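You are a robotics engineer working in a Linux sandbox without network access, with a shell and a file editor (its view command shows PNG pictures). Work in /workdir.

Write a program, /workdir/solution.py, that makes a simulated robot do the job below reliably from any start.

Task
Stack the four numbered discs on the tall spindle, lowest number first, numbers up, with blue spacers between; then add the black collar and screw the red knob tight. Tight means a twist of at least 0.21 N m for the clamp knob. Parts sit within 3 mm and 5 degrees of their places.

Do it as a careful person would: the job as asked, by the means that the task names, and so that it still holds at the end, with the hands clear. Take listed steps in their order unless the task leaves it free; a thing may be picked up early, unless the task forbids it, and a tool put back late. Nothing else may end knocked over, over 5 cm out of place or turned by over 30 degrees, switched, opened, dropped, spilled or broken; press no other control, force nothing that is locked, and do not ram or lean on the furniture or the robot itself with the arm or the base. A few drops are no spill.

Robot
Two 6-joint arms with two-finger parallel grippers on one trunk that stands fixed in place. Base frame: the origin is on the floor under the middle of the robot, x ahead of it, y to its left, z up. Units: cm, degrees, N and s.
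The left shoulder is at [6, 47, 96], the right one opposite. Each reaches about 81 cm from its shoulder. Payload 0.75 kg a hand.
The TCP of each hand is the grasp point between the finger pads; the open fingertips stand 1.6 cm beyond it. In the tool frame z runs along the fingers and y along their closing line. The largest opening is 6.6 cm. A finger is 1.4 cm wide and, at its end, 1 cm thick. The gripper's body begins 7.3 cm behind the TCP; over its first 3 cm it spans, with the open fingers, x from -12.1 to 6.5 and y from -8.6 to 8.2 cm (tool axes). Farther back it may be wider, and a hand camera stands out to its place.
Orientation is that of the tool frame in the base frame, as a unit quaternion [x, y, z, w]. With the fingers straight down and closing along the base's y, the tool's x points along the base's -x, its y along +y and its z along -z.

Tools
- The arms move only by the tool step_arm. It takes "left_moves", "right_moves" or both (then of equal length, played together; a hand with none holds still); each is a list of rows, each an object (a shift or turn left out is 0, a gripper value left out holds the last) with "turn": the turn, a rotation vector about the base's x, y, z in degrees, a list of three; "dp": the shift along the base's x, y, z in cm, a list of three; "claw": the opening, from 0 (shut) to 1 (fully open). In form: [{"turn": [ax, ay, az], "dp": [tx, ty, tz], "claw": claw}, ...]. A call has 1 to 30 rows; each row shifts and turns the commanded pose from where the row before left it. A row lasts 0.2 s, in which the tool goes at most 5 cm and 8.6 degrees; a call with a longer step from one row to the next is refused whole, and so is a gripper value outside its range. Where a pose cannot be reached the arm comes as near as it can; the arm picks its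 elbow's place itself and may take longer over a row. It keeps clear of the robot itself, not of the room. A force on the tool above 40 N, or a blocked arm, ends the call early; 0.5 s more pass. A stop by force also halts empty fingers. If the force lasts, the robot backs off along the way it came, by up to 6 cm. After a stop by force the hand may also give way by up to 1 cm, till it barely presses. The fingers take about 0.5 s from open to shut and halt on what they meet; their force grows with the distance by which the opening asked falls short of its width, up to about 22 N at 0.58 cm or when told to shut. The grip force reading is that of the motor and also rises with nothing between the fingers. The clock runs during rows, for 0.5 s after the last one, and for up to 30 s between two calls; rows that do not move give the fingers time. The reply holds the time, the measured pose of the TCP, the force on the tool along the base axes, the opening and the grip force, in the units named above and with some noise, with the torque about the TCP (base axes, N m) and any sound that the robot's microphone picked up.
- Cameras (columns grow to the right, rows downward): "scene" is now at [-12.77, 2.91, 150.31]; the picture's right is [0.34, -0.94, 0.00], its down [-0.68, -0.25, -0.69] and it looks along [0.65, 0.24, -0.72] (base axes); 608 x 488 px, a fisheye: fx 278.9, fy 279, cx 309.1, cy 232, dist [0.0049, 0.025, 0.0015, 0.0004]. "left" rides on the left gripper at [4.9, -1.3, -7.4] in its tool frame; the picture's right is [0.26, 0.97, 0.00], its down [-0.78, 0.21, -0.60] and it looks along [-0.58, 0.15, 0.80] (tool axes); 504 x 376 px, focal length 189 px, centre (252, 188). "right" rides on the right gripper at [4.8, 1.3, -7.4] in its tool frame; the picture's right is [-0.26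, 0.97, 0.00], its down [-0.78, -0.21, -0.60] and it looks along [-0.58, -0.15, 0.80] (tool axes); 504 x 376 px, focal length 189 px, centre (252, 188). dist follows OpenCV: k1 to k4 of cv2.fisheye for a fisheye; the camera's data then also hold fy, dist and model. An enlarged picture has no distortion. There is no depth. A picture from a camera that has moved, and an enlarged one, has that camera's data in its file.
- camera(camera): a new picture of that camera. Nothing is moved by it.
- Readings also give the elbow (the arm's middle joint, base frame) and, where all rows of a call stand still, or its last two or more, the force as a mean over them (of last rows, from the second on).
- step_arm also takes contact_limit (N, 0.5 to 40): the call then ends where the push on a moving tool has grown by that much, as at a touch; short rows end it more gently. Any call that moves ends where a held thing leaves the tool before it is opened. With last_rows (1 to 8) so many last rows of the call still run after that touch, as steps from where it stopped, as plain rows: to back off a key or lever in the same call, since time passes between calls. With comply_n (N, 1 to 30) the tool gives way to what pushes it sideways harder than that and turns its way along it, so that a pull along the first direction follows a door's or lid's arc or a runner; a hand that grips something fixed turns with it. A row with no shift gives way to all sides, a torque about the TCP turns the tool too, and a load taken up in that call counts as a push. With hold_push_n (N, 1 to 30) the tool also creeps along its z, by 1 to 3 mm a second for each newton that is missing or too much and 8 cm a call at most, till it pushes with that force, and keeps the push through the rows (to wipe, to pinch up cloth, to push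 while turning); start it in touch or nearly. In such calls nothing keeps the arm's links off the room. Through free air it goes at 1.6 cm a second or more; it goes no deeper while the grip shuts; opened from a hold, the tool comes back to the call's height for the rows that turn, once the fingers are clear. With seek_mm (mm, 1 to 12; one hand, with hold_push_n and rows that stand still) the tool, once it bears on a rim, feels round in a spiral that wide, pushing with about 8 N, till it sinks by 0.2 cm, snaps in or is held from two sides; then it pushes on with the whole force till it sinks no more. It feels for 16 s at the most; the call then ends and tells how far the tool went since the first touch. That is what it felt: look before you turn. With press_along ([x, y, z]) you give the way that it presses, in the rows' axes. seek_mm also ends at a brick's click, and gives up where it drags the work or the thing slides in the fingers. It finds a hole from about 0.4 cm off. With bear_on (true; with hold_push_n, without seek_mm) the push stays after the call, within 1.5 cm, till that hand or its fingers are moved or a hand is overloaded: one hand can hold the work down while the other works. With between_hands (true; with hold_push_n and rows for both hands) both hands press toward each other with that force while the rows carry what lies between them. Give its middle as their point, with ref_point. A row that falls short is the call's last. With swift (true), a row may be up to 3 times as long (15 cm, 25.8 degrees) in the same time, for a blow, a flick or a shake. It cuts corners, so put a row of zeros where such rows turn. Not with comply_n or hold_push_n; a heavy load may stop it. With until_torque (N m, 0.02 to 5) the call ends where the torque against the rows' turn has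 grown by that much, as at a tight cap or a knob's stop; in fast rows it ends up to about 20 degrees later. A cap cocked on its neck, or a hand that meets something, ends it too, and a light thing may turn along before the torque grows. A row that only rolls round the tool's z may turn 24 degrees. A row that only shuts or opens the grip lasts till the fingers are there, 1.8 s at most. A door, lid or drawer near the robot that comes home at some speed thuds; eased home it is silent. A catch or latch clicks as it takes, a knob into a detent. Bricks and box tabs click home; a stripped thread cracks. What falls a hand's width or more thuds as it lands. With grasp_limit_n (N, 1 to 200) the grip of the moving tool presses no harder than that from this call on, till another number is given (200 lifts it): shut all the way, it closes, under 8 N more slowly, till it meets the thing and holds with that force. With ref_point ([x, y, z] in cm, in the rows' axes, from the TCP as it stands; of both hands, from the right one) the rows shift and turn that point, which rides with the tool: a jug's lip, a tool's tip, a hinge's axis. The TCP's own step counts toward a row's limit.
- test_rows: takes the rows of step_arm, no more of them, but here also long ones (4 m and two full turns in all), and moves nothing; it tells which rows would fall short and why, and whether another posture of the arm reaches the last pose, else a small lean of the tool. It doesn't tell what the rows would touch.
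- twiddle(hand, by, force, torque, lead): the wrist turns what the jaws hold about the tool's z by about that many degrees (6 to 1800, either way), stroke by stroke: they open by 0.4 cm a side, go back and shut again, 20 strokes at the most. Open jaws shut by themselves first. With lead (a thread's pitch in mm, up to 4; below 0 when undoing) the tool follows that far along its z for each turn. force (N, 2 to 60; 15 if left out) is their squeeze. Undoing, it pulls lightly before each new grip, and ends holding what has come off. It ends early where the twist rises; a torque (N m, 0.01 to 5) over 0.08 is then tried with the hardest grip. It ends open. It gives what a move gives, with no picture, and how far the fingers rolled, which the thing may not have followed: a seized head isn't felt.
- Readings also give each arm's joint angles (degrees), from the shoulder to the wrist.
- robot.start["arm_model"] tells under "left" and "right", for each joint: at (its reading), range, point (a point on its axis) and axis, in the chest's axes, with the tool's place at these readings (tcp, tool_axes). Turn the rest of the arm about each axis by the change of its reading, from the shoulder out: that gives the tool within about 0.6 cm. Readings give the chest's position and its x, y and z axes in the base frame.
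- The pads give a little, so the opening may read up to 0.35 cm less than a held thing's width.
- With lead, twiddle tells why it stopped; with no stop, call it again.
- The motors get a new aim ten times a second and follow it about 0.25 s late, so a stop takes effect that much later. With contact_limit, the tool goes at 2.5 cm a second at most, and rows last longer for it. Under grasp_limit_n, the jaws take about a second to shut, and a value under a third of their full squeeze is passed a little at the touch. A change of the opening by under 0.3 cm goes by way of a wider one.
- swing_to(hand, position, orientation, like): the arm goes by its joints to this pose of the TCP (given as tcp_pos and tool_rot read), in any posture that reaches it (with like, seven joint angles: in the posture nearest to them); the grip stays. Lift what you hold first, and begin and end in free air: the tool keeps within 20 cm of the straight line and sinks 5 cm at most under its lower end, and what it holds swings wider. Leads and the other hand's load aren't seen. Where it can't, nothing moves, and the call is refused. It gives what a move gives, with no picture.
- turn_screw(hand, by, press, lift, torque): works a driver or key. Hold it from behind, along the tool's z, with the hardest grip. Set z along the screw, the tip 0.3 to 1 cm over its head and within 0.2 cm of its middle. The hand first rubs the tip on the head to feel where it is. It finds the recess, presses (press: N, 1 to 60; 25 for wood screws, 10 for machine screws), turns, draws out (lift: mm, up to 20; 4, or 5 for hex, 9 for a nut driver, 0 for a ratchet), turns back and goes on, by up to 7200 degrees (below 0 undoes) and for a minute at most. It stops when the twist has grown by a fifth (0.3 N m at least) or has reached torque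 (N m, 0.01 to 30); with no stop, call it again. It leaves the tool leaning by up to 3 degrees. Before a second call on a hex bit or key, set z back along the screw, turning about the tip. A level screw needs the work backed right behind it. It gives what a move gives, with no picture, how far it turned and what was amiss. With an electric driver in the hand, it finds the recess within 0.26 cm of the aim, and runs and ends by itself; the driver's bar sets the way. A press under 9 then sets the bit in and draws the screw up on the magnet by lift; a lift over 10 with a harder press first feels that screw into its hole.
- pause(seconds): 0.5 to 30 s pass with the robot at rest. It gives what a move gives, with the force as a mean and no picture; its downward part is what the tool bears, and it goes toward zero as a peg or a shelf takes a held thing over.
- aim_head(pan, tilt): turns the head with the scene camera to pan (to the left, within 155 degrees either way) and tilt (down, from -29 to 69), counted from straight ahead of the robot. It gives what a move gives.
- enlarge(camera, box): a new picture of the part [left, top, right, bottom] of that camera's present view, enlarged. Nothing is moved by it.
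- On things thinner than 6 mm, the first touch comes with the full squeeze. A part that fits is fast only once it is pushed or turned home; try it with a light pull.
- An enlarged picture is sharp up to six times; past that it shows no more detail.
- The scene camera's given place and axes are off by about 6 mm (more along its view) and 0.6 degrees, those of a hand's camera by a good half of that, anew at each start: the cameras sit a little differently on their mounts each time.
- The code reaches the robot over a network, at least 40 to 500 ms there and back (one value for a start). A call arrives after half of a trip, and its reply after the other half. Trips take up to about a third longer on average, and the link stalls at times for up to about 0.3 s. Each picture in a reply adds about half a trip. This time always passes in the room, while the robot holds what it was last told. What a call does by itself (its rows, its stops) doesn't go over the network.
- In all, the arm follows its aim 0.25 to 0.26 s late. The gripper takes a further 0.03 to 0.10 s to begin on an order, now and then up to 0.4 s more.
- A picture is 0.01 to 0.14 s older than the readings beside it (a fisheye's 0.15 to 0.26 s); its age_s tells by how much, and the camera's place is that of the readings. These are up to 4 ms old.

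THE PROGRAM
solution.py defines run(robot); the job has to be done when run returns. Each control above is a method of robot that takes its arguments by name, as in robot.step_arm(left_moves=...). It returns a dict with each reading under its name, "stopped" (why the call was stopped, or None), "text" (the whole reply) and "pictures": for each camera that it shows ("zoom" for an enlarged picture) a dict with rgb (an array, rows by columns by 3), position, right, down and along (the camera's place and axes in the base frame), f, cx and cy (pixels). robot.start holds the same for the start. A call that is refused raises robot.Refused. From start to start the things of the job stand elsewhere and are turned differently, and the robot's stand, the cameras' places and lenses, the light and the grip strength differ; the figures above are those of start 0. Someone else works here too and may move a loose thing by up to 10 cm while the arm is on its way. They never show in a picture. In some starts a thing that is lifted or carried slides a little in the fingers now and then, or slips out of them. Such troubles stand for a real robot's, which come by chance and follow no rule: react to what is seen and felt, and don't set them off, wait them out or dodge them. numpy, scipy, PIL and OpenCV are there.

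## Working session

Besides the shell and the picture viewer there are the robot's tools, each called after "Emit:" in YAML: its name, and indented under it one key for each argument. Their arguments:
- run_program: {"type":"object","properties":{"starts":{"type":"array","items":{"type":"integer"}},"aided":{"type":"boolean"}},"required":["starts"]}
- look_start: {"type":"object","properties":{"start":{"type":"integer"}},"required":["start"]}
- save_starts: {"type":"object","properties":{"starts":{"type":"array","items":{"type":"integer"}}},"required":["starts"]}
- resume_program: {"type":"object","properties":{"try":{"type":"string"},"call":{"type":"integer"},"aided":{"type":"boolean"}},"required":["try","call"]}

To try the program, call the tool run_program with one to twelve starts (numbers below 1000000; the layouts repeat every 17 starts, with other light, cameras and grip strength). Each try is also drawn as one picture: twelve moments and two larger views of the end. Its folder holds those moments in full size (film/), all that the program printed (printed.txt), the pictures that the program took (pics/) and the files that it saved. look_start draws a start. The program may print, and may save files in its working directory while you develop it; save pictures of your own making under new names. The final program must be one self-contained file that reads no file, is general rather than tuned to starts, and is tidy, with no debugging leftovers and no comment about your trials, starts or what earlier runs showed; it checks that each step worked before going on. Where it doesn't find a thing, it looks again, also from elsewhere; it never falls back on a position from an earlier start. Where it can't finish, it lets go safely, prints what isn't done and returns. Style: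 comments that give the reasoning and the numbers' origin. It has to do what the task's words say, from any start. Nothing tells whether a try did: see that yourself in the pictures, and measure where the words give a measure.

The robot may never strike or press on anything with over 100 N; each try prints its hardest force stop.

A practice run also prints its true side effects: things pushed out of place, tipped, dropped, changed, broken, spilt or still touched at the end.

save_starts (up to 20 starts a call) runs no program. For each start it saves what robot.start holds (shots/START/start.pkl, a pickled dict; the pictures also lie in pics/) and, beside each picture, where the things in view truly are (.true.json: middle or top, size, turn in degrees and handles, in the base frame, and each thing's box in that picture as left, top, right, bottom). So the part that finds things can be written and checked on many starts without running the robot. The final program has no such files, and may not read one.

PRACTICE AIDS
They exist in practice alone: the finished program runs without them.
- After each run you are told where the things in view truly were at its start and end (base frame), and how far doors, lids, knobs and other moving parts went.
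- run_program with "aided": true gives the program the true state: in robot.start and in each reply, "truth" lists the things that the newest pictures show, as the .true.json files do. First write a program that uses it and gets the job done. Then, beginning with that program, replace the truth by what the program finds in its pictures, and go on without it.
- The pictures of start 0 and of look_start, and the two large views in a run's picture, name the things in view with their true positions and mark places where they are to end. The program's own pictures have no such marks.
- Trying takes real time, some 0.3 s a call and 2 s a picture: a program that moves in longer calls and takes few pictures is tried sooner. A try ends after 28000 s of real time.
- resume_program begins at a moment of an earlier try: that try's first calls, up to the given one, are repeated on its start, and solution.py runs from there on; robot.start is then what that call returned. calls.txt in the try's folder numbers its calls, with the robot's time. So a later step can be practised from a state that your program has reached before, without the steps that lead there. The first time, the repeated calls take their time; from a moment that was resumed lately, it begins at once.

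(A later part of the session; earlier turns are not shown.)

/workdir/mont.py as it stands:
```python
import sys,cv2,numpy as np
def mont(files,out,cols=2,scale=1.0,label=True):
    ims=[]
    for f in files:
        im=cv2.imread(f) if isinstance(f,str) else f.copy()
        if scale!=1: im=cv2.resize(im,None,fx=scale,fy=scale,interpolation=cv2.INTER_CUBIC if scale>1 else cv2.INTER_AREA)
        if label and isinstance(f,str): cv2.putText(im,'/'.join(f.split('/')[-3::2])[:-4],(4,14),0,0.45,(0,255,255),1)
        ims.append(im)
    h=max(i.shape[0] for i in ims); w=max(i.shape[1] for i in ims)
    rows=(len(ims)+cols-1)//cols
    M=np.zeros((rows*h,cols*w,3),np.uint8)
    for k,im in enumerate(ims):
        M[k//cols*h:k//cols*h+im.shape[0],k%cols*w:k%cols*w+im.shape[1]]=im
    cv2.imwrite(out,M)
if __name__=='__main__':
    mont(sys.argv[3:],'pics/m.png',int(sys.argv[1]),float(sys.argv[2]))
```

```bash
cd /workdir && cat src/e_find.py src/f_plan.py
```

```text
# ---------------------------------------------------------------- finding things

# The part of the bench that is searched, from the spindle's foot: front edge to laptop, far right to left end.
BENCH = np.array([[-10, -50], [26, TABLE_END - 1]])
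# (bearing from the shoulder's side, lean, roll) of the calibration views. Rolls part the camera's mounting from the
# joints' errors, and leans part the joints from each other.
LOOKOUTS = [(0, 20, 0), (0, 20, -90), (0, 20, 90), (0, 20, 160), (45, 50, 180), (20, 35, 60), (-35, 50, 0),
            (-60, 45, 90)]


def cube(centre, half):
    return hull(block(centre - half, centre + half))


class Finder:
    """Keeps the room's picture of where things are in line with what the cameras show."""

    def __init__(self, room):
        self.room, self.eyes = room, Eyes(room)

    def fixture(self):
        """Find the spindle and the racks, correct the scene camera against them, and read the discs' numbers."""
        room, eyes = self.room, self.eyes
        room.loose = []
        for pan, tilt in ((-3, 52), (-12, 46), (8, 58)):    # first at the middle of where the hands can reach
            eyes.aim_head(pan, tilt)
            room.foot = np.array([40.0, -10.0, TABLE])
            room.loose = [Thing("disc", centre, axis=0) for centre in room.foot + RACKS]
            shift = find_shift(eyes.scene(grid([20, 68], [-55, 38], [TABLE])), room)
            room.foot += shift
            for disc in room.loose:
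                disc.centre += shift
            fit = locate(eyes.scene(room.foot + grid([-12, 18], [-12, TABLE_END], [0, 12])), room, SCENE_SPREAD)
            if fit:
                eyes.correction = fit.x
                return
        raise Trouble("the spindle and the four racked discs are not to be seen")

    def numbers(self):
        discs = [thing for thing in self.room.loose if thing.kind == "disc"]
        for disc in discs:
            label = disc.centre + LABEL * Z
            reading = read_number(self.eyes.scene(cube(label, 3)), disc)
            for arm in (self.room.left, self.room.right):
                if reading is None and self.look_from(arm, label, 0, 50, 0):
                    reading = read_number(self.eyes.hand(arm, cube(label, 3)), disc)
                    self.room.park(arm)
            disc.number = reading
        numbers = {disc.number for disc in discs}
        if None in numbers or len(numbers) < len(discs):
            raise Trouble("the discs' numbers cannot be read")
        return sorted(discs, key=lambda disc: disc.number)

    def look_from(self, arm, target, bearing, lean, roll):
        """Point the tool at a target from about 22 cm off, leaning more if need be. False if it cannot be done."""
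        bearing = np.degrees(np.arctan2(*(target - arm.shoulder)[1::-1])) + arm.side * bearing
        for more, away in itertools.product((0, 10, 20, 30), (22, 26, 30)):
            R = frame(-Z, heading(bearing + 90)) @ about("y", -lean - more) @ about("z", roll)
            options = [q for q in arm.postures(target - away * R[:, 2], R)
                       if abs(q[4]) > 12 and self.room.gaps(arm, [q], OPEN)[0] > MARGIN]
            if options:
                with contextlib.suppress(Trouble):
                    self.room.travel(arm, min(options, key=lambda q: np.abs(q - arm.joints()).sum()))
                    return True
        return False

    def calibrate(self, arm, target):
        """Look at the fixture from all round; the pictures also show parts that the discs hide from the head."""
        for lookout in LOOKOUTS * 2:
            if len(arm.sightings) < len(LOOKOUTS) and self.look_from(arm, self.room.foot + target, *lookout):
                self.search(self.eyes.sight(arm), self.missing())
        self.room.park(arm)
        if len(arm.sightings) < 5:
            raise Trouble(f"the {arm.name} camera does not find the fixture")

    def missing(self):
        known = [thing.kind for thing in self.room.loose + self.room.stack]
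        return [kind for kind, count in COUNTS.items() if known.count(kind) < count]

    def uncovered(self, view):
        """The picture without the fixture and the discs, whose dark sides and bores could pass for the collar."""
        room = self.room
        discs = [thing.solid() for thing in room.loose + room.stack if thing.kind == "disc" or thing in room.stack]
        return view.without(map(hull, discs + room.racks() + room.spindle()))

    def search(self, view, kinds):
        """Add the small parts of these kinds that the picture shows on the bench."""
        if view is None:
            return
        room, view = self.room, self.uncovered(view)
        places = room.foot + grid(*[np.arange(low, high, 0.4) for low, high in BENCH.T], [0])
        places = places[view.f / np.linalg.norm(places - view.C, axis=1) > 4.5]     # pixels to a centimetre
        for kind in kinds:
            for centre in standing(view, kind, places):
                if all(np.linalg.norm(centre - thing.centre) > 2.5 for thing in room.loose):
                    room.loose.append(Thing(kind, centre))

    def survey(self):
        """Find the small parts anew, as they may have been moved. Those hidden from the head are kept for now."""
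        room = self.room
        for arm in (room.right, room.left):
            room.park(arm)
        before, room.loose = room.loose, [thing for thing in room.loose if thing.kind == "disc"]
        for y in np.linspace(BENCH[0, 1], BENCH[1, 1] - 35, 3):
            view = self.eyes.scene(room.foot + grid(BENCH[:, 0], [y, y + 35], [0]))
            self.search(view, COUNTS)
            before = [thing for thing in before if not self.uncovered(view).shows(hull(thing.solid())).all()]
        for thing in before:
            if thing.kind in self.missing():
                room.loose.append(thing)

    def parts(self, kind):
        """The loose parts of a kind; if the head sees none, the hands go looking all over the bench."""
        room = self.room
        self.survey()
        for y, x in itertools.product((20, 2, -16, -36), (-3, 14)):
            if any(thing.kind == kind for thing in room.loose):
                break
            target = room.foot + [x, y, 0]
            arm = room.left if target[1] > 0 else room.right
            room.park(room.other(arm))
            if self.look_from(arm, target, 0, 10, 0):
                self.search(self.eyes.hand(arm).without(fingers(*arm.pose(), arm.width(), 0.5)), [kind])
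        parts = [thing for thing in room.loose if thing.kind == kind]
        if not parts:
            raise Trouble(f"no {kind} is to be seen")
        return parts

    def in_rack(self, disc, place):
        """Whether the disc stands in the rack at that place; if so, how far it has rolled along the slot is noted."""
        room = self.room
        nearer = [thing.solid() for thing in room.loose + room.stack if thing is not disc and thing.centre[0] < place[0] - 1]
        view = self.eyes.scene(cube(place, 8)).without(map(hull, nearer + room.racks()))
        seen = measure(view, "disc", around(place, Y[:, None], 3, 0.1), -X, np.diag([0.02, 0.5, 0.05]))
        if seen:
            disc.centre, disc.axis, disc.face = np.array([place[0], seen[0][1], place[2]]), 0, -X
        return seen is not None

    def on_table(self, arm, thing):
        """Correct a small part's place with the hand that comes for it."""
        seen = measure(self.eyes.hand(arm, cube(thing.centre, 3)), thing.kind,
                       around(thing.centre, np.eye(3, 2), 1, 0.07), Z, np.diag([0.5, 0.5, 0.02]))
        if seen is None:
            self.room.loose.remove(thing)
            raise Trouble(f"the {thing} is no longer where it was seen")
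        thing.centre = seen[0]

    def in_hand(self, arm):
        """Measure how the thing lies in the fingers now, for it may have slid between the pads."""
        thing, (p, R) = arm.held, arm.pose()
        centre, face = p + R @ thing.place, R @ thing.up
        places = around(centre, R[:, ::2], 1.5, 0.06)
        if thing.kind == "disc":    # its own camera sees it edge-on; its height follows from the pads'
            seen = measure(self.eyes.scene(cube(centre, 4)), "disc", places, face, R * [0.5, 0.01, 0.5])
        else:
            seen = measure(self.eyes.hand(arm, cube(centre, 2.5)), thing.kind, places, face,
                           R * [0.5, 0.1, 0.5], R * [0.1, 1, 0.1])
        if seen:
            thing.place, thing.up = (seen[0] - p) @ R, seen[1] @ R
        return seen is not None

    def height_on_rod(self, kind, low, high):
        """The height of the underside of a thing of that kind on the rod, between these bounds; or None."""
        for arm in (self.room.right, self.room.left):
            self.room.park(arm)
        centres = np.array([[*self.room.foot[:2], z + HEIGHT[kind] / 2] for z in np.arange(low, high, 0.05)])
        view = self.eyes.scene(np.vstack([cube(centres[0], 4), cube(centres[-1], 4)]))
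        seen = measure(view, kind, centres, Z, np.diag([0.04, 0.04, 0.5]))
        return seen and seen[0][2] - HEIGHT[kind] / 2


# ---------------------------------------------------------------- choosing grips and paths

DEEP = 4.2          # TCP to a held disc's middle: the fingertips then stay 1 cm clear of a spacer under it
DISC_OPENING = 3.0
PLAY = 1.4          # by which the fingers open beyond a small part
SEATED = 0.45       # the knob drops this far over the rod's tip before its thread takes
HANDOVER = np.array([33.0, 0, 108])     # in easy reach of both hands, and above everything on the table
BEARINGS = range(0, 360, 10)
# How a small part is gripped: which arm, and the fingers' lean out of the vertical.
Grip = collections.namedtuple("Grip", "arm lean")


def opening(thing):
    return DISC_OPENING if thing.kind == "disc" else 2 * RADIUS[thing.kind] + PLAY


def suppose(thing, lean):
    """Set how a small part will lie in leaning fingers, whose tips end 0.25 cm above its underside."""
    sine, cosine = np.sin(np.radians(lean)), np.cos(np.radians(lean))
    reach = (HEIGHT[thing.kind] / 2 - 0.25 - 0.5 * abs(sine)) / cosine
    thing.place, thing.up = (1.6 - reach) * Z, sine * X - cosine * Z


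def worse(way, by):
    return way and way._replace(merit=way.merit - by)


class Planner:
    def __init__(self, room):
        self.room = room

    def rack_way(self, arm, disc):
        """How to come down on a racked disc's rim. Off its middle, the hand clears a neighbour or the rod better."""
        ways = []
        for lean, side, share in itertools.product(range(0, 66, 5), (1, -1), (1, 0.6, 0.2)):
            R = frame(about("x", -arm.side * lean) @ -Z, side * X)
            p = disc.centre + DEEP * about("x", -arm.side * lean * share) @ Z
            way = self.room.way(arm, [(p + 7 * Z, R), (p, R)], DISC_OPENING, disc)
            ways.append(worse(way, lean / 100 + (1 - share)))
        return best(ways)

    def offer_way(self, disc):
        """Where the left hand holds a disc out, upright, and how it draws back."""
        ways = []
        for lean in (55, 70, 85):
            R = frame(about("x", -lean) @ -Z, -X * np.sign(disc.up[1]))
            p = HANDOVER - R @ disc.place
            way = self.room.way(self.room.left, [(p, R), (p - 7 * R[:, 2], R)], DISC_OPENING, disc)
            ways.append(worse(way, max(3.4 - p[1] + HANDOVER[1], 0)))      # its fingers well on its own side
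        return best(ways)

    def take_way(self, centre, face, disc):
        """How the right hand comes for the other side of that disc."""
        ways = []
        for lean, side in itertools.product((55, 70, 85), (1, -1)):
            toward = about("x", lean) @ -Z
            R = frame(toward - face * (toward @ face), side * face)
            p = centre - DEEP * R[:, 2]
            ways.append(self.room.way(self.room.right, [(p - 8 * R[:, 2], R), (p, R)], DISC_OPENING, disc))
        return best(ways)

    def table_way(self, arm, thing, centre):
        """How to come down on a small part that stands there, or to set it down there."""
        ways = []
        for bearing in BEARINGS:
            p, R = thing.pose(centre, bearing)
            ways.append(self.room.way(arm, [(p - 6 * R[:, 2] + Z, R), (p, R)], opening(thing), thing))
        return best(ways)

    def rod_way(self, arm, thing):
        """How to lower a thing over the rod, as far as the hand can go with it, and to draw the hand away."""
        room, ways, half = self.room, [], HEIGHT[thing.kind] / 2
        if thing.kind == "disc":
            # The finger under it needs room above the stack, and the hand's rail, 8.6 below the TCP, above the table
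            # or a part on it.
            lows = [(max(room.top() + 0.5, TABLE + 9.5 + lift), lift) for lift in (0, 1.5, 2.5)]
        else:       # the rod's tip must stay short of the palm
            lows = [(max(room.top() + 0.15, TABLE + 7), 0)]
        for (low, lift), bearing in itertools.product(lows, BEARINGS):
            p, R = thing.pose(room.foot * [1, 1, 0] + half * Z, bearing)
            poses = [(p + (TABLE + ROD_TOP + 3) * Z, R), (p + low * Z, R)]
            if thing.kind == "disc":
                back = poses[1][0] - (RADIUS["disc"] + 3.2 - thing.place[2]) * R[:, 2]
                poses += [(back, R), (back + 6 * Z, R)]
            way = room.way(arm, poses, opening(thing), thing)
            hidden = thing.kind == "disc" and R[0, 2] > 0.3      # the arm would come between it and the scene camera
            ways.append(worse(way, 0.5 * lift + 2.5 * hidden))
        return best(ways)

    def grips(self):
        """The grips on a small part, the best liked first: upright fingers, and the arm on the spindle's side."""
        grips = [Grip(arm, lean) for arm in (self.room.right, self.room.left) for lean in (0, 15, -15, 30, -30, 45, -45)]
        return sorted(grips, key=lambda grip: abs(grip.lean) + 20 * (grip.arm is self.room.left))

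    def choose(self, thing, *planners):
        """The grip that gives all these planners a clear way, and the first one's way; else (None, None)."""
        options = []
        for grip in self.grips():
            suppose(thing, grip.lean)
            ways = list(itertools.takewhile(lambda way: way and way.gap > 0.2, (plan(grip.arm) for plan in planners)))
            if len(ways) == len(planners):
                options.append((min(way.gap for way in ways), -len(options), grip, ways[0]))
                if options[-1][0] > 0.8:
                    break
        if not options:
            return None, None
        grip, way = max(options)[2:]
        suppose(thing, grip.lean)
        return grip, way

    def direct(self, thing, centre):
        """The grip and the way to fetch a small part from there and put it straight on the rod."""
        return self.choose(thing, lambda arm: self.table_way(arm, thing, centre), lambda arm: self.rod_way(arm, thing))

    def hemmed_in(self, thing):
        """Whether a small part will be hard to get at once the discs have gone from the racks to the spindle."""
        later = Planner(copy.copy(self.room))
        later.room.loose = [other for other in self.room.loose if other.kind != "disc"]
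        later.room.stack = [Thing("disc", self.room.foot + (POST_TOP + 0.3 + 2.4 * k) * Z) for k in range(4)]
        if np.linalg.norm(thing.centre - self.room.foot) > 15:
            return False
        grip, way = later.choose(thing, lambda arm: later.table_way(arm, thing, thing.centre))
        return grip is None or abs(grip.lean) > 30 or way.gap < 0.8

    def free_spots(self, thing):
        """Middles for a thing to stand at, clear of all else and beyond the hand that brings a disc; the right first."""
        room = self.room
        spots = room.foot + grid(np.arange(-8, 15, 3.5), np.arange(-36, 34, 3.5), [HEIGHT[thing.kind] / 2])
        gap = np.min([distance(spots, solid) for solid in room.things(thing) + room.furniture()], 0)
        spots = spots[(gap > RADIUS[thing.kind] + 3.5) & (np.linalg.norm(spots - room.foot, axis=1) > 21)]
        return sorted(spots, key=lambda spot: np.linalg.norm(spot - room.foot - [0, -24, 0]))

    def stroke(self, knob):
        """The arm, and its postures 6 degrees apart, for the longest clockwise stroke round the knob on the rod.

        Upright fingers only roll. Where the arm is too short for them they lean, and the whole hand goes round.
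        """
        room, strokes = self.room, []
        for grip in self.grips():
            suppose(knob, grip.lean)
            poses = [knob.pose(knob.centre, bearing) for bearing in range(720, 0, -6)]
            runs = []
            for pose in poses:
                # Near a straight elbow or wrist the joints' friction would strain the grip.
                for q in (q for q in grip.arm.postures(*pose) if q[2] > 38 and abs(q[4]) > 25 and abs(q[5]) < 150):
                    going = [run for run in runs if np.abs(run[-1] - q).max() < 10]
                    going[0].append(q) if going else runs.append([q])
            for run in sorted(runs, key=len)[-1:]:
                run = run[max(len(run) - 31, 0) // 2:][:31]        # one call's worth, from the middle
                if room.gaps(grip.arm, run, opening(knob), knob).min() > 1:
                    strokes.append((min(len(run), 25), -len(strokes), grip.arm, run))
            if strokes and max(strokes)[0] >= 15:
                break
        if not strokes or max(strokes)[0] < 6:
            raise Trouble("no arm has room to turn the knob")
        return max(strokes)[2:]
```

```bash
cd /workdir && cat src/g_job.py src/x0.py src/x5.py build.sh summ.py
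```

```text
# ---------------------------------------------------------------- the job

ATTEMPTS = 5
# Where a part is offered to the rod: as measured, twice, then round about; and the radii it is stirred with there.
OFFERS = [np.zeros(3)] * 2 + [0.3 * heading(angle) for angle in (0, 120, 240)]
STIRS = 0.12, 0.2, 0.3, 0.4
# The knob is turned till these torques (N m) stop the wrist: it has met the collar; it is tight (0.21 is asked, and a
# stop is good to 0.03); it has some to spare. The torque rises by 0.1 in 37 degrees, and the pads slip at about 0.35.
SNUG, TIGHT, FIRM = 0.15, 0.25, 0.3


class Job:
    def __init__(self, robot):
        self.link = Link(robot)
        self.room = Room(self.link)
        self.finder, self.planner = Finder(self.room), Planner(self.room)
        self.left, self.right = self.room.left, self.room.right
        self.tight = False

    def run(self):
        room, finder = self.room, self.finder
        for arm in (self.right, self.left):
            room.park(arm)
        finder.fixture()
        finder.survey()
        finder.calibrate(self.right, [0, 0, 2])
        finder.calibrate(self.left, [3, 19, 2])
        discs = finder.numbers()
        self.retry(self.make_room)
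        for disc in discs:
            self.retry(self.add_disc, disc)
            self.retry(self.add_part, "collar" if disc is discs[-1] else "spacer")
        self.retry(self.add_part, "knob")
        self.retry(self.tighten)

    def retry(self, step, *arguments):
        for left in reversed(range(ATTEMPTS)):
            try:
                return step(*arguments)
            except (Trouble, self.link.robot.Refused) as trouble:
                if not left:
                    raise
                print(f"{trouble}; trying again")
                self.let_go()

    def let_go(self):
        """Set down what is still held, and draw both arms back."""
        for arm in (self.right, self.left):
            if arm.held and self.holds(arm):
                self.set_down(arm)
            arm.held = None
            self.room.park(arm)

    # ------------------------------------------------------------ gripping and setting down

    def holds(self, arm):
        """Whether the opening is that of the thing; the pads' give takes up to 0.35 cm off it."""
        thing = arm.held
        return -0.35 < arm.width() - (HEIGHT["disc"] if thing.kind == "disc" else 2 * RADIUS[thing.kind]) < 0.2

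    def enter(self, arm, way):
        self.room.travel(arm, way.q)
        arm.exit = [way.poses[0]]
        if arm.held and not self.holds(arm):
            raise Trouble(f"the {arm.held} has slipped out of the fingers")

    def close_on(self, arm, thing):
        """Shut the fingers and note how the thing then lies in them."""
        arm.grip(0)
        p, R = arm.pose()
        thing.place, thing.up, arm.held = (thing.centre - p) @ R * [1, 0, 1], thing.face @ R, thing
        if not self.holds(arm):
            self.release(arm, opening(thing))
            raise Trouble(f"the fingers did not get the {thing}")

    def release(self, arm, *widths):
        arm.held = None
        arm.grip(*widths)

    def pick(self, arm, thing, way):
        arm.grip(opening(thing))
        self.enter(arm, way)
        (high, R), (p, _) = way.poses
        offset = p - thing.centre
        if thing.kind != "disc":
            # A look from high up, one with the fingertips just above it, and one before they shut.
            self.finder.on_table(arm, thing)
            arm.glide(thing.centre + offset + 0.4 * (high - p), R)
            self.finder.on_table(arm, thing)
        arm.glide(thing.centre + offset, R)
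        arm.settle(thing.centre + offset, R)
        if thing.kind != "disc":
            self.finder.on_table(arm, thing)
        self.close_on(arm, thing)
        self.room.loose.remove(thing)
        arm.leave()

    def put(self, arm, centre, way):
        """Stand the small part that is held on the table."""
        thing, R = arm.held, way.poses[0][1]
        self.enter(arm, way)
        self.finder.in_hand(arm)
        arm.settle(centre + 0.15 * Z - R @ thing.place, R)
        self.release(arm, opening(thing))
        thing.centre = centre
        self.room.loose.append(thing)
        arm.leave()

    def set_down(self, arm):
        thing = arm.held
        arm.leave()
        for centre in self.planner.free_spots(thing):
            way = self.planner.table_way(arm, thing, centre)
            if way and way.gap > 0.5:
                return self.put(arm, centre, way)
        raise Trouble(f"there is no place to set the {thing} down")

    # ------------------------------------------------------------ onto the rod

    def thread(self, arm, way):
        """Get the held thing's bore over the rod's tip, by sight and by a light touch."""
        thing, R = arm.held, way.poses[0][1]
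        middle = self.room.foot + (ROD_TOP + HEIGHT[thing.kind] / 2) * Z       # when it bears on the tip

        def miss(goal):
            p, axes = arm.pose()
            return p + axes @ thing.place - goal

        self.enter(arm, way)
        for offer in OFFERS:
            arm.glide(middle + 1.2 * Z - R @ thing.place, R, 0.6)
            if not self.holds(arm):
                raise Trouble(f"the {thing} has slipped out of the fingers")
            self.finder.in_hand(arm)
            R = rot(np.degrees(np.cross(R @ thing.up, Z))) @ R
            aim = middle + offer - R @ thing.place
            arm.settle(aim + 0.8 * Z, R)
            # Going down all the while, no joint turns about, and what one step misses by is made up in the next.
            for height in (0.6, 0.4, 0.2):
                arm.glide(aim + height * Z, R, free=False)
                aim -= 0.6 * miss(middle + offer + height * Z)
            # The joints are soft: where the rod is in the way the hand stays behind, at some 3 N a millimetre. The
            # bore is only 0.3 mm wider, and its countersink, 2.5 mm deep, does not centre it unless it is stirred.
            NOTE('cross',self,arm,thing,miss(middle+offer))
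            height, stirs = 0.2, list(STIRS)
            while miss(middle)[2] > (0.13 - SEATED if thing.kind == "knob" else -0.5):
                if miss(middle)[2] - height < 0.3:
                    height -= 0.15
                    arm.glide(aim + height * Z, R, free=False)
                    NOTE('step',self,arm,thing,height,miss(middle))
                elif stirs:
                    arm.stir(aim + height * Z, R, stirs.pop(0))
                    NOTE('step',self,arm,thing,'stir',miss(middle))
                else:
                    break
            else:
                return R
        raise Trouble(f"the {thing} does not go onto the rod")

    def stack(self, arm):
        """Put what the arm holds on the spindle, and see that it lies there."""
        room, thing = self.room, arm.held
        way = self.planner.rod_way(arm, thing)
        NOTE('rod',self,arm,thing,way and (way.gap,way.q))
        if way is None or way.gap < 0:
            raise Trouble(f"the {arm.name} hand has no room at the spindle")
        low = (way.poses[1][0] + way.poses[1][1] @ thing.place)[2]
        R = self.thread(arm, way)
        if thing.kind != "knob":
            arm.glide(np.r_[arm.pose()[0][:2], low - (R @ thing.place)[2]], R, 0.5, free=False)
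        if thing.kind == "disc":
            # The lower finger sinks as they open, and so lets the disc down to its seat.
            arm.exit = way.poses[2:]
            self.release(arm, *np.linspace(0.6, min(2 * (low - room.top()) + 0.1, OPEN), 8))
        else:
            self.release(arm, opening(thing))
        if not self.seated(thing):
            raise Trouble(f"the {thing} does not lie on the stack")

    def seated(self, thing):
        """Whether the thing lies next on the stack (the knob: on the thread above it); if so it joins the stack."""
        room = self.room
        seat = TABLE + ROD_TOP - SEATED if thing.kind == "knob" else room.top()
        height = self.finder.height_on_rod(thing.kind, seat - 0.6, seat + 0.6)
        NOTE('seated',self,None,thing,height and height-seat)
        if height is None or abs(height - seat) > 0.3:
            return False
        thing.centre, thing.axis = np.r_[room.foot[:2], seat + HEIGHT[thing.kind] / 2], 2
        room.stack.append(thing)
        return True

    # ------------------------------------------------------------ the steps

    def make_room(self):
        """Move small parts away that the finished stack would put out of reach."""
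        for thing in [thing for thing in self.room.loose if thing.kind != "disc"]:
            if self.planner.hemmed_in(thing):
                self.shift(thing)

    def shift(self, thing):
        """Take a small part to a spot from which it can go straight onto the rod. False if no hand can."""
        planner = self.planner
        if planner.choose(thing, lambda arm: planner.table_way(arm, thing, thing.centre))[0] is None:
            return False
        for spot in planner.free_spots(thing)[:40:3]:
            if planner.direct(thing, spot)[0]:
                grip, way = planner.choose(thing, lambda arm: planner.table_way(arm, thing, thing.centre),
                                           lambda arm: planner.table_way(arm, thing, spot))
                if grip:
                    NOTE('shift',self,grip.arm,thing,grip.lean,way.gap,spot)
                    self.room.park(self.room.other(grip.arm))
                    self.pick(grip.arm, thing, way)
                    self.put(grip.arm, spot, planner.table_way(grip.arm, thing, spot))
                    return True
        return False

    def add_part(self, kind):
        if self.seated(Thing(kind, self.room.foot)):    # it may have slipped from the fingers once it was on the rod
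            return
        parts = sorted(self.finder.parts(kind), key=lambda thing: np.linalg.norm(thing.centre - self.room.foot))
        for relay, thing in itertools.product((False, True), parts):
            if relay and not self.shift(thing):
                continue
            grip, way = self.planner.direct(thing, thing.centre)
            if grip:
                NOTE('plan',self,grip.arm,thing,grip.lean,way.gap,way.q)
                self.room.park(self.room.other(grip.arm))
                self.pick(grip.arm, thing, way)
                return self.stack(grip.arm)
        raise Trouble(f"no hand can get at the {kind}")

    def add_disc(self, disc):
        if disc not in self.room.loose:
            if self.seated(disc):
                return
            raise Trouble(f"the {disc} is lost")
        self.finder.survey()
        # Only the right hand has room to hold a disc level over the spindle; far ones the left hand brings to it.
        way = self.planner.rack_way(self.right, disc)
        other = None if way and way.gap > 2 else self.planner.rack_way(self.left, disc)
        arm, way = (self.left, other) if other and (not way or other.gap > way.gap + 0.7) else (self.right, way)
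        NOTE('plan',self,arm,disc,way and (way.gap,way.q))
        if way is None or way.gap < 0.3:
            raise Trouble(f"no hand can get at the {disc}")
        self.pick(arm, disc, way)
        if arm is self.left:
            self.hand_over(disc)
        self.stack(self.right)

    def hand_over(self, disc):
        left, right = self.left, self.right
        offer = self.planner.offer_way(disc)
        self.enter(left, offer)
        p, R = left.pose()
        disc.centre, disc.face = p + R @ disc.place, R @ disc.up
        way = self.planner.take_way(disc.centre, disc.face, disc)
        NOTE('take',self,right,disc,way and (way.gap,way.q))
        right.grip(DISC_OPENING)
        self.enter(right, way)
        right.settle(*way.poses[1])
        self.close_on(right, disc)
        left.exit, right.exit = offer.poses[1:], []
        self.release(left, DISC_OPENING)
        self.room.park(left)

    def twist(self, arm, stroke, torque):
        """Grip the knob, turn it along the stroke and let go. True if it resisted with that torque."""
        knob, (p, R, _) = self.room.stack[-1], arm.true(stroke[0])
        arm.settle(p, R, 0.12)
        self.close_on(arm, knob)
        try:
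            arm.follow(stroke, until_torque=torque)
            return False
        except Resisted:
            return True
        finally:
            p, R = arm.pose()
            arm.exit = [(p - 5 * R[:, 2], R)]
            self.release(arm, opening(knob))

    def tighten(self):
        room, knob = self.room, self.room.stack[-1]
        if self.tight:
            return
        # It sinks 0.45 cm on its way; the fingertips stay above the collar all the while.
        knob.centre[2] = TABLE + ROD_TOP - SEATED + HEIGHT["knob"] / 2 - 0.3
        arm, stroke = self.planner.stroke(knob)
        p, R, _ = arm.true(stroke[0])
        above = p - 5 * R[:, 2], R
        NOTE('stroke',self,arm,knob,len(stroke),stroke[0],stroke[-1])
        room.park(room.other(arm))
        arm.grip(opening(knob))
        room.travel(arm, arm.line(stroke[0], *above, 2.0)[-1])
        arm.exit = [above]

        def stroke_to(torque, degrees):
            resisted = self.twist(arm, stroke[:degrees // 6 + 1], torque)
            NOTE('twist',self,arm,knob,torque,resisted,(arm.joints()-stroke[0])[5],self.link.last[arm.name+'_gripper_force'])
            here = min(range(len(stroke)), key=lambda k: np.abs(stroke[k] - arm.joints()).max())
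            arm.follow([arm.joints()] + stroke[here::-1])
            return resisted

        # The free thread takes 6.5 turns. The last strokes are short, as pads that slip for long climb the knurls.
        for _ in range(10 * 60 // (len(stroke) - 1)):
            if stroke_to(SNUG, 180) and stroke_to(TIGHT, 72):
                self.tight = True
                stroke_to(FIRM, 42)
                return room.park(arm)
        raise Trouble("the knob does not get tight")


def run(robot):
    job = Job(robot)
    try:
        job.run()
        print("The discs are stacked and the knob is tight.")
    except (Trouble, robot.Refused) as trouble:
        print(f"Not done: {trouble}. On the spindle: {', '.join(map(str, job.room.stack)) or 'nothing'}.")
        with contextlib.suppress(Trouble, robot.Refused):
            job.let_go()
import pickle,traceback,io,base64,zlib
np.set_printoptions(precision=2,suppress=True,linewidth=190)
OUT=open('log.txt','w'); LOG=[]; CALLS=[0]; NOW=[None]; STATE=None
_call=Link.call
def _counted(self,name,**k):
    CALLS[0]+=1; NOW[0]=self
    try: r=_call(self,name,**k)
    except self.robot.Refused as e:
        say('REFUSED',name,str(e)[:200]); raise
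    if r.get('stopped'): say('STOPPED',name,r['stopped'][:90],*[(r[a+'_moment'],r[a+'_contact_force']) for a in('left','right') if a+'_moves' in k])
    return r
Link.call=_counted
def say(*a): print('%.0f/%d'%(NOW[0].last['time_s'] if NOW[0] else 0,CALLS[0]),*a,file=OUT,flush=True)
def dumps(x,robot):
    class P(pickle.Pickler):
        def persistent_id(s,o):
            if o is robot: return 'robot'
            if isinstance(o,type) and globals().get(o.__name__) is o and o.__module__==__name__: return o.__name__
    f=io.BytesIO(); P(f,3).dump(x); return f.getvalue()
def ck(job,name,*more):
    L=job.link; keep=L.last; L.last={k:v for k,v in keep.items() if k not in('pictures','truth')}
    open(f'ck_{CALLS[0]}_{name}.pkl','wb').write(zlib.compress(dumps((job,more),L.robot))); L.last=keep
def restore(robot):
    class U(pickle.Unpickler):
        def persistent_load(s,i): return robot if i=='robot' else globals()[i]
    job,more=U(io.BytesIO(zlib.decompress(base64.b64decode(STATE)))).load(); NOW[0]=job.link; job.link.last.update(robot.start)
    return (job,*more)
def near(link,kind,c):
    T=[t for t in link.last.get('truth',[]) if kind in t['name']]
    return min(T,key=lambda t:np.linalg.norm(np.array(t['centre'])-c)) if T else None
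def slim(x): return x and {k:(y.astype(np.uint8) if k=='rgb' else y) for k,y in x.__dict__.items() if k not in('tone','whole')}
def tru(job,thing,c=None):
    t=near(job.link,thing.kind,thing.centre if c is None else c)
    return None if t is None else np.array(t['centre'])
def NOTE(tag,job,arm,thing,*v):
    say(tag,arm and arm.name,thing,*[round(float(x),3) if isinstance(x,(float,np.floating)) else x for x in v])
    if tag in('plan','stroke'): pass
print_=print
def print(*a,**k):
    if 'file' in k: return print_(*a,**k)
    say('PRINT',*a); print_(*a)
_m=measure; MEAS=[]; QUIET=[0]
def measure(view,kind,centres,face,shift,turn=np.eye(3)/100,**k):
    r=_m(view,kind,centres,face,shift,turn,**k)
    if not QUIET[0]:
        t=near(NOW[0],kind,centres.mean(0)); e=t and r and r[0]-t['centre']
        say('  measure',kind,np.array(LAST),r and r[0],'vs guess',r and r[0]-centres.mean(0),'err',e)
        MEAS.append((CALLS[0],cv2.imencode('.jpg',view.rgb.astype(np.uint8),[1,97])[1],{k:x for k,x in view.__dict__.items() if k not in('tone','whole','rgb')},kind,centres.astype(np.float32),face,shift,turn,r,t))
    return r
_st=standing
def standing(view,kind,places):
    QUIET[0]=1; r=_st(view,kind,places); QUIET[0]=0
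    return r
def wrap(cls,name,after=None,before=None):
    f=getattr(cls,name)
    def g(self,*a,**k):
        if before: before(self,*a)
        r=f(self,*a,**k)
        if after: after(self,r,*a)
        return r
    setattr(cls,name,g)
JOB=[None]
wrap(Finder,'fixture',lambda s,r:say('foot',s.room.foot,s.eyes.correction))
wrap(Finder,'survey',lambda s,r:say('survey',*[f'{t}{t.centre[:2]}' for t in s.room.loose if t.kind!='disc']))
wrap(Finder,'calibrate',lambda s,r,arm,t:say('calib',arm.name,len(arm.sightings),arm.errors,*[f'{t}{t.centre[:2]}' for t in s.room.loose if t.kind!='disc']))
wrap(Finder,'in_hand',lambda s,r,arm:say('in_hand',r,arm.held.place,arm.held.up,arm.width()))
wrap(Job,'close_on',lambda s,r,arm,t:say('closed',arm.name,t,arm.width(),t.place))
def _ck(job,step,*a):
    E=job.finder.eyes; keep=E.lenses; E.lenses={k:dict(v,rgb=np.zeros_like(v['rgb'])) for k,v in keep.items()}
    ck(job,step.__name__+''.join(str(x).replace(' ','') for x in a)); E.lenses=keep
wrap(Job,'retry',None,_ck)
_run=run
def run(robot):
    import time; t0=time.process_time()
    try: _run(robot)
    except Exception: say(traceback.format_exc()); print_(traceback.format_exc()[-700:])
    say('cpu',time.process_time()-t0); pickle.dump(MEAS,open('meas.pkl','wb'))
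#!/bin/bash
# build.sh [extra dev files]: solution.py = src/[a-h]_*.py + extras
cd /workdir; cat src/[a-h]_*.py "$@" > solution.py; python3 -m py_compile solution.py && wc -l solution.py
import sys,re,glob,numpy as np
for d in sorted(glob.glob(f'runs/{sys.argv[1]}_*'),key=lambda s:int(s.split('start')[1])):
    L=open(d+'/log.txt').read().splitlines(); th=[]; ev=[]; tw=[]; bad=[]
    for l in L:
        w=l.replace('[',' ').replace(']',' ').split()
        if len(w)<2: continue
        if w[1]=='rod': th.append(w[3][0]+w[2][0].replace('r',''))
        if w[1]=='cross': th[-1]+='.'
        if w[1]=='step' and 'stir' in l: th[-1]+='~'
        if w[1]=='STOPPED' and 'torque' in l: tw.append(re.findall(r'\[([^\]]*)\]',l)[0].split(',')[2].strip())
        elif w[1] in('STOPPED','PRINT','REFUSED','shift','Traceback') and 'The discs are' not in l: ev.append(l[:170])
        if w[1]=='in_hand' and w[2]=='False': ev.append(l[:60])
        if w[1]=='seated' and w[-1]!='None' and abs(float(w[-1]))>.15: ev.append(l)
    n=int(d.split('start')[1]); print(n,f'L{n%17}',' '.join(th),'| Mz',*tw,'|',L[-1][:22]); 
    for e in ev[:int(sys.argv[2]) if sys.argv[2:] else 6]: print('    ',e)
```

```bash
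cd /workdir && python3 summ.py 023; tail -12 runs/023_start64/log.txt | cut -c1-250; tail -12 runs/023_start71/log.txt | cut -c1-250; ls runs/023_start64; tail -15 runs/023_start64/calls.txt | cut -c1-200; cat p11.py; cat lib.py
```

```text
60 L9 d. s. d.~ s. d.~ s. d. c. k. | Mz -0.22 -0.27 -0.35 | 913/457 cpu 106.190324
61 L10 d. s.~ d. s. d. s.~~ d. c. kl.~~~~. | Mz -0.14 -0.25 -0.39 | 782/500 cpu 95.6969075
     200/135 REFUSED swing_to it found no way there; nothing moved
     200/136 REFUSED swing_to it found no way there; nothing moved
     200/137 REFUSED swing_to it found no way there; nothing moved
     200/138 REFUSED swing_to it found no way there; nothing moved
     200/139 REFUSED swing_to it found no way there; nothing moved
     200/140 REFUSED swing_to it found no way there; nothing moved
62 L11 d. s. d. s. d. s. d. c. k. | Mz -0.3 -0.32 -0.3 | 809/444 cpu 104.314005
     90/50 shift right knob 0 1.611 [ 34.5  -35.5   81.05]
63 L12 d. s.~ d. s. d. s. d. c. k. | Mz -0.19 -0.26 -0.31 | 708/425 cpu 104.296473
64 L13 d. s. d.~ s.~ | Mz | 311/214 cpu 66.6111644
     308/208 STOPPED step_arm stopped in row 8 (right hand): the held thing left the tool; the commanded pose is now the ([-0.3, 0.16, 0.07], [8.9, 9.4, 4.3])
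     309/209 PRINT the right arm stopped in row 8 (right hand): the held thing left the tool; the commanded pose is now the measured one; trying again
     311/211 PRINT the disc 23 is lost; trying again
     311/212 PRINT the disc 23 is lost; trying again
     311/213 PRINT the disc 23 is lost; trying again
     311/214 PRINT Not done: the disc 23 is lost. On the spindle: disc 21, spacer, disc 22, spacer.
65 L14 d.~ s.~ d.~ s. d. s.~ d. c. k. | Mz -0.22 -0.25 | 920/504 cpu 95.9695052
66 L15 d. s. d. s. d.~ s. d. | Mz | 640/394 cpu 152.108160
     508/320 PRINT the collar is no longer where it was seen; trying again
     540/338 PRINT the collar is no longer where it was seen; trying again
     572/356 PRINT the collar is no longer where it was seen; trying again
     605/374 PRINT the collar is no longer where it was seen; trying again
     636/392 PRINT Not done: the collar is no longer where it was seen. On the spindle: disc 21, spacer, disc 22, spacer, disc 23, spacer, disc 24.
67 L16 d. s.~ d. s. d. s. d. c. k. | Mz -0.23 -0.31 -0.26 | 768/468 cpu 106.817787
     239/160 PRINT the spacer is no longer where it was seen; trying again
     379/268 PRINT something holds the right hand back; trying again
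     454/327 in_hand False [0.15 0.   1.4 ] [ 0.26  0.   -0.97] 4
68 L0 d.~ s. d.~~ s.~~~ d. s.~~ d. cl.~ k.~ | Mz | 911/576 cpu 120.397078
     505/344 PRINT something holds the left hand back; trying again
     530/364 in_hand False [-0.13 -0.    1.34] [ 0.27 -0.   -0.96
     908/575 PRINT something holds the right hand back; trying again
     908/575 PRINT Not done: the right arm cannot reach that far. On the spindle: disc 21, spacer, disc 22, spacer, disc 23, spacer, disc 24, collar, knob.
71 L3 d. s. d. s. d | Mz | 349/243 cpu 79.1125072
     82/51 shift right knob 30 0.97 [ 45.25 -31.    81.05]
     138/80 REFUSED swing_to it found no way there; nothing moved
     138/81 REFUSED swing_to it found no way there; nothing moved
     138/82 REFUSED swing_to it found no way there; nothing moved
     138/83 REFUSED swing_to it found no way there; nothing moved
     138/84 REFUSED swing_to it found no way there; nothing moved
72 L4 d. s. d. s. d. s. d. c. k. | Mz -0.15 -0.35 -0.4 | 851/468 cpu 106.912676
     92/51 shift right collar 0 0.822 [ 48.25 -42.5   80.6 ]
73 L5 d. s. d. s. d. s.~ d. c. k. | Mz -0.23 -0.37 -0.39 | 917/468 cpu 96.1064365
311/211 seated None disc 23 None
311/211 PRINT the disc 23 is lost; trying again
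311/212   measure disc [0.37] None vs guess None err None
311/212 seated None disc 23 None
311/212 PRINT the disc 23 is lost; trying again
311/213   measure disc [0.38] None vs guess None err None
311/213 seated None disc 23 None
311/213 PRINT the disc 23 is lost; trying again
311/214   measure disc [0.38] None vs guess None err None
311/214 seated None disc 23 None
311/214 PRINT Not done: the disc 23 is lost. On the spindle: disc 21, spacer, disc 22, spacer.
311/214 cpu 66.61116443
349/240 seated None disc 23 None
349/240 PRINT the disc 23 is lost; trying again
349/241   measure disc [0.23] None vs guess None err None
349/241 seated None disc 23 None
349/241 PRINT the disc 23 is lost; trying again
349/242   measure disc [0.23] None vs guess None err None
349/242 seated None disc 23 None
349/242 PRINT the disc 23 is lost; trying again
349/243   measure disc [0.23] None vs guess None err None
349/243 seated None disc 23 None
349/243 PRINT Not done: the disc 23 is lost. On the spindle: disc 21, spacer, disc 22, spacer.
349/243 cpu 79.11250723100001
calls.txt
ck_121_add_discdisc22.pkl
ck_163_add_partspacer.pkl
ck_196_add_discdisc23.pkl
ck_51_add_discdisc21.pkl
ck_51_make_room.pkl
ck_86_add_partspacer.pkl
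film
film.png
log.txt
meas.pkl
pics
printed.txt
solution.py
200 295.8 s step_arm
201 298.6 s swing_to
202 300.6 s step_arm
203 301.5 s step_arm
204 302.4 s step_arm
205 303.2 s step_arm
206 304.0 s step_arm
207 305.2 s step_arm
208 307.8 s step_arm
209 308.6 s swing_to
210 311.3 s swing_to
211 311.4 s enlarge
212 311.6 s enlarge
213 311.8 s enlarge
214 312.0 s enlarge
exec(open('lib.py').read())
import re
def pic(path):
    d=json.load(open(path+'.json')); d['rgb']=cv2.imread(path+'.png')[:,:,::-1]; return d
ims=[]
for d in sorted(glob.glob('runs/023_*')):
    L=open(d+'/log.txt').read(); n=int(d.split('start')[1]); foot,corr=[np.array(x.split(),float) for x in re.search(r'foot \[(.*?)\] \[(.*?)\]',L).groups()]
    calls=[l.split()[-1] for l in open(d+'/calls.txt') if l.split()[-1] in('camera','enlarge')]
    nums=[int(l.split()[0]) for l in open(d+'/calls.txt') if l.split()[-1] in('camera','enlarge')]
    files=sorted(glob.glob(d+'/pics/*.png'))[3:]; out=[]
    room=Room(fake(n)); F=Finder(room); room.foot=foot; discs=[Thing('disc',foot+RACKS[i],0) for i in(2,1,0,3)]
    for k,m in enumerate(re.finditer(r'\d+/(\d+) plan \w+ disc',L)):
        if k>3: break
        f=[f for f in files if int(f.split('/')[-1][:3])<=int(m.group(1))+1][-1]; v=View(pic(f[:-4])).moved(corr); F.eyes.scene=lambda p:v
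        room.loose=discs[k:]; s=''
        for j,disc in enumerate(discs):
            place=foot+RACKS[(2,1,0,3)[j]]; ok=F.in_rack(disc,place)
            if j>=k: s+=f' {disc.centre[1]-place[1]:.1f}:{LAST[0]:.2f}/{LAST[1] if LAST[1:] else 0}'+('' if ok else '!!')
            elif ok or LAST[0]>.3: s+=f' ABSENT{LAST[0]:.2f}/{LAST[1] if LAST[1:] else 0}'+('!!' if ok else '')
            disc.centre=place
        out.append(s)
    print(n,' |'.join(out))
import glob,pickle,json,sys,time
for f in sorted(glob.glob('/workdir/src/[a-h]_*.py')): exec(compile(open(f).read(),f,'exec'))
from mont import mont
np.set_printoptions(precision=2,suppress=True,linewidth=190)
class Fake:
    class Refused(Exception): pass
    def __init__(s,start): s.start=start
def fake(n): return Link(Fake(pickle.load(open(f'/workdir/shots/{n%17}/start.pkl','rb'))))
def truth(n):
    th={}
    for c in ['scene','left','right']:
        for t in json.load(open(f'/workdir/shots/{n%17}/pics/000_{c}.true.json'))['things']: th[(t['name'].split()[-1],tuple(t['centre']))]=1
    if n%17==0: th[('collar',(58.5,14.5,80.6))]=1
    D=np.array([c for k,c in th if k=='disc'])
    return np.array([D[:,0].min()+3.0,D[:,1].min()-13.87,80]),[(k,np.array(c)) for k,c in th]
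def setq(arm,q):
    p,R,_=arm.forward(q); L=arm.link.last
    L[arm.name+'_tcp_pos']=p; L[arm.name+'_tool_rot']=Rotation.from_matrix(R).as_quat(); L[arm.name+'_joint angles']=np.insert(q,2,0)
def dots(im,view,P,col=(0,0,255),k=1):
    for t in (view.project(np.asarray(P).reshape(-1,3))+.5)*k:
        if abs(t).max()<1e4: cv2.circle(im,(int(t[0]),int(t[1])),0,col)
def bgr(view,k=1):
    im=np.ascontiguousarray(view.rgb[:,:,::-1].astype(np.uint8))
    return cv2.resize(im,None,fx=k,fy=k,interpolation=cv2.INTER_CUBIC) if k!=1 else im
def q_from_picture(a,pic,near):
    st=a.link.robot.start; first=View(st['pictures'][a.name]); p0,R0=a.read(st); v=View(pic)
    R=v.R@first.R.T@R0; p=v.C-R@R0.T@(first.C-p0)
    return min(a.inverse(p,R),key=lambda q:np.abs(q-near).sum())
def survey_data(n):
    import re
    S,L=pickle.load(open(f'/workdir/runs/008_start{n}/log.pkl','rb'))
    Q=[np.array(re.search(r'\[(.*?)\]',l).group(1).split(),float) for l in open(f'/workdir/runs/008_start{n}/log.txt') if '[' in l]
    return S+[-.2,-.02,0],L,Q
def unslim(d):
    if d is None: return None
    v=View(dict(rgb=d['rgb'],position=d['C'],right=d['R'][:,0],down=d['R'][:,1],along=d['R'][:,2],f=d['f'],cx=d['centre'][0]+.5,cy=d['centre'][1]+.5))
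    if 'given' in d: v.given=d['given']
    return v
def meas(d):
    out=[]
    for call,jpg,v,kind,centres,face,shift,turn,r,t in pickle.load(open(d+'/meas.pkl','rb')):
        view=unslim(dict(v,rgb=cv2.imdecode(jpg,1))); out.append(dict(call=call,view=view,kind=kind,centres=centres.astype(float),face=face,shift=shift,turn=turn,r=r,t=t,run=d))
    return out
def crop(m,r=None,size=240,half=4):
    v=m['view']; c=m['centres'].mean(0); im=bgr(v)
    if r: 
        for P,_,_ in outline(v,m['kind'],r[0],r[1],90): dots(im,v,P,(0,255,0))
    h=int(v.scale(c)*half); im=cv2.resize(cv2.getRectSubPix(im,(2*h,2*h),tuple(v.project(c))),(size,size),interpolation=cv2.INTER_AREA)
    return cv2.putText(im,f"{m['run'].split('start')[1]}/{m['call']} {'ok' if r else 'NO'}",(3,12),0,.45,(0,255,255))
```

```bash
cd /workdir && ls runs/023_start64/pics | head -60; ls runs/023_start64/film; cat mont.py; cat sub.py; cat resume.sh
```

```text
000_left.json
000_left.png
000_right.json
000_right.png
000_scene.json
000_scene.png
005_scene.json
005_scene.png
006_zoom.json
006_zoom.png
007_zoom.json
007_zoom.png
008_zoom.json
008_zoom.png
009_zoom.json
009_zoom.png
011_zoom.json
011_zoom.png
014_right.json
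014_right.png
016_right.json
016_right.png
019_right.json
019_right.png
021_right.json
021_right.png
024_right.json
024_right.png
026_right.json
026_right.png
029_right.json
029_right.png
033_right.json
033_right.png
037_left.json
037_left.png
040_left.json
040_left.png
042_left.json
042_left.png
045_left.json
045_left.png
047_left.json
047_left.png
050_left.json
050_left.png
053_left.json
053_left.png
057_left.json
057_left.png
061_zoom.json
061_zoom.png
062_zoom.json
062_zoom.png
063_zoom.json
063_zoom.png
064_zoom.json
064_zoom.png
065_zoom.json
065_zoom.png
00_0s.png
01_12s.png
02_38s.png
03_56s.png
04_75s.png
05_99s.png
06_118s.png
07_151s.png
08_182s.png
09_217s.png
10_271s.png
11_312s.png
import sys,cv2,numpy as np
def mont(files,out,cols=2,scale=1.0,label=True):
    ims=[]
    for f in files:
        im=cv2.imread(f) if isinstance(f,str) else f.copy()
        if scale!=1: im=cv2.resize(im,None,fx=scale,fy=scale,interpolation=cv2.INTER_CUBIC if scale>1 else cv2.INTER_AREA)
        if label and isinstance(f,str): cv2.putText(im,'/'.join(f.split('/')[-3::2])[:-4],(4,14),0,0.45,(0,255,255),1)
        ims.append(im)
    h=max(i.shape[0] for i in ims); w=max(i.shape[1] for i in ims)
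    rows=(len(ims)+cols-1)//cols
    M=np.zeros((rows*h,cols*w,3),np.uint8)
    for k,im in enumerate(ims):
        M[k//cols*h:k//cols*h+im.shape[0],k%cols*w:k%cols*w+im.shape[1]]=im
    cv2.imwrite(out,M)
if __name__=='__main__':
    mont(sys.argv[3:],'pics/m.png',int(sys.argv[1]),float(sys.argv[2]))
def sub(f,*pairs):
    f='/workdir/src/'+f; s=open(f).read()
    for a,b in zip(pairs[::2],pairs[1::2]):
        assert s.count(a)==1,(f,a,s.count(a)); s=s.replace(a,b)
    open(f,'w').write(s)
def cut(f,a,b,new):
    f='/workdir/src/'+f; s=open(f).read(); assert s.count(a)==1,(f,a,s.count(a)); i=s.index(a); j=s.index(b,i) if b else len(s)
    open(f,'w').write(s[:i]+new+s[j:])
#!/bin/bash
# resume.sh CKFILE dev files...
cd /workdir; ck=$1; shift; cat src/[a-h]_*.py src/x0.py "$@" > solution.py; echo "STATE='$(base64 -w0 $ck)'; CALLS[0]=$(basename $ck | cut -d_ -f2)" >> solution.py; python3 -m py_compile solution.py && wc solution.py
```

```bash
cd /workdir && ls runs/023_start64/pics/*.png | tail -32 | xargs -n1 basename | tr '\n' ' '; grep -n "enlarge\|camera" runs/023_start64/calls.txt | tail -32 | awk '{print $1}' | cut -d: -f2 | tr '\n' ' '; grep plan runs/023_start64/log.txt | cut -c1-60
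```

```text
084_zoom.png 106_zoom.png 107_zoom.png 109_zoom.png 110_zoom.png 111_zoom.png 115_zoom.png 117_zoom.png 121_zoom.png 128_zoom.png 146_zoom.png 147_zoom.png 148_zoom.png 150_zoom.png 175_zoom.png 193_zoom.png 194_zoom.png 196_zoom.png 197_zoom.png 198_zoom.png 201_zoom.png 203_zoom.png 207_zoom.png 213_zoom.png 230_zoom.png 231_zoom.png 232_zoom.png 233_zoom.png 246_zoom.png 247_zoom.png 248_zoom.png 249_zoom.png 67 86 87 88 89 90 93 95 99 105 121 122 123 124 146 163 164 165 166 167 170 172 175 181 196 197 198 199 211 212 213 214 84/54 plan right disc 21 (np.float64(1.4358111934299), array
133/90 plan right spacer 15 2.996 [ 26.53  24.14  91.28  19.
179/124 plan left disc 22 (np.float64(5.632087735836808), ar
244/167 plan right spacer 15 3.311 [28.03 35.06 72.55  2.88 
288/199 plan right disc 23 (np.float64(2.2025857765562815), 
```

View /workdir/runs/023_start64/film.png

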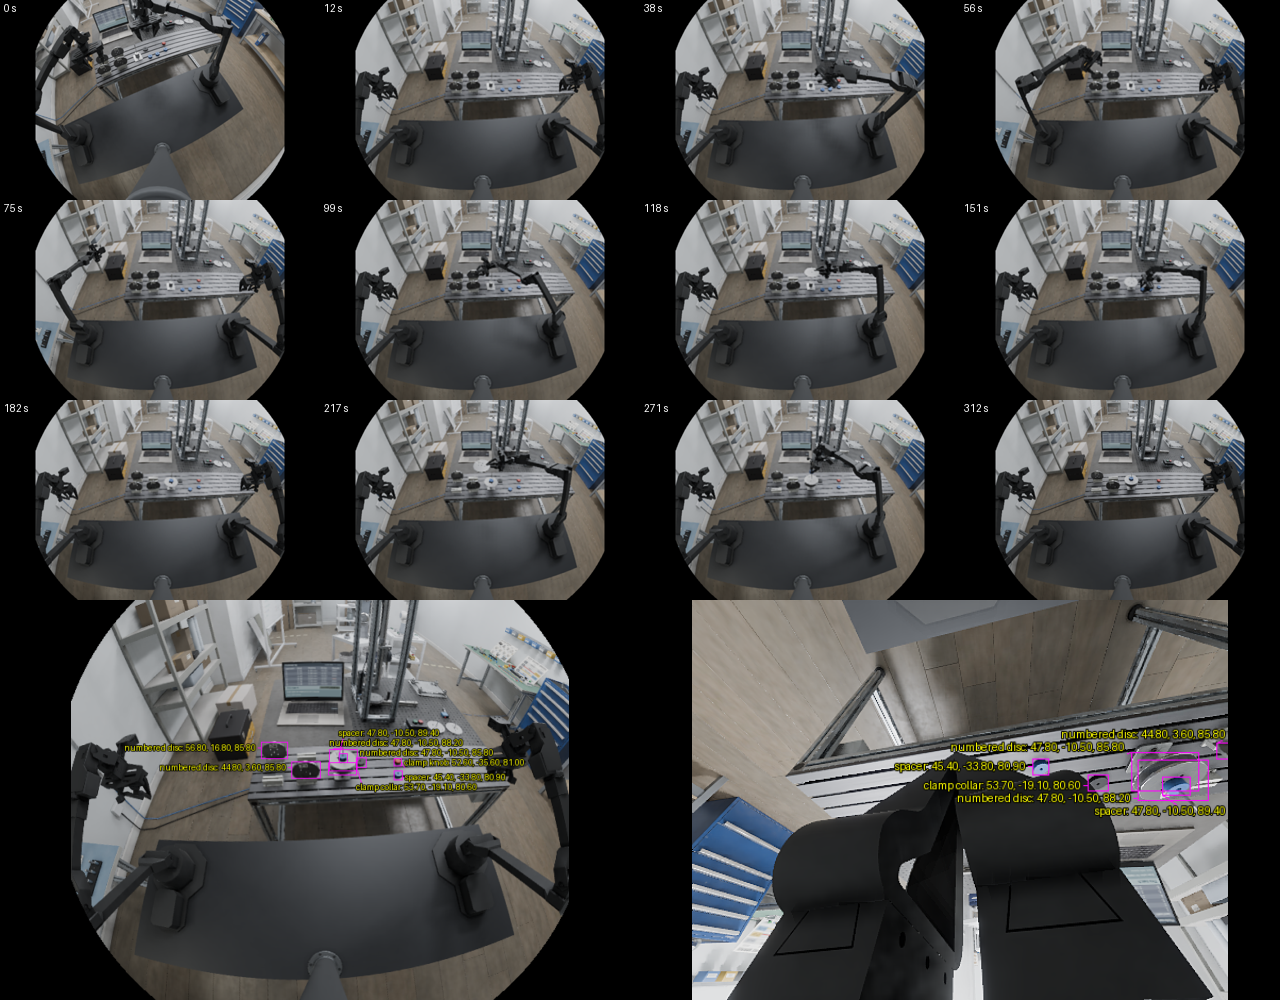

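```bash
cd /workdir && for d in runs/023_start64 runs/023_start60; do ls $d/pics/*.png | wc -l; grep -c "enlarge\|camera" $d/calls.txt; done; cat runs/023_start64/pics/233_zoom.json; python3 mont.py 3 0.8 runs/023_start64/pics/{007,011,061,150,198,233}_zoom.png
```

```text
64
61
96
93
{"position": [-12.84, -0.42, 149.48], "right": [-0.0535, -0.9986, 0.0], "down": [-0.7873, 0.0422, -0.6151], "along": [0.6142, -0.0329, -0.7885], "f": 1462.1, "cx": 506.4, "cy": 468.5, "age_s": 0.188}
```

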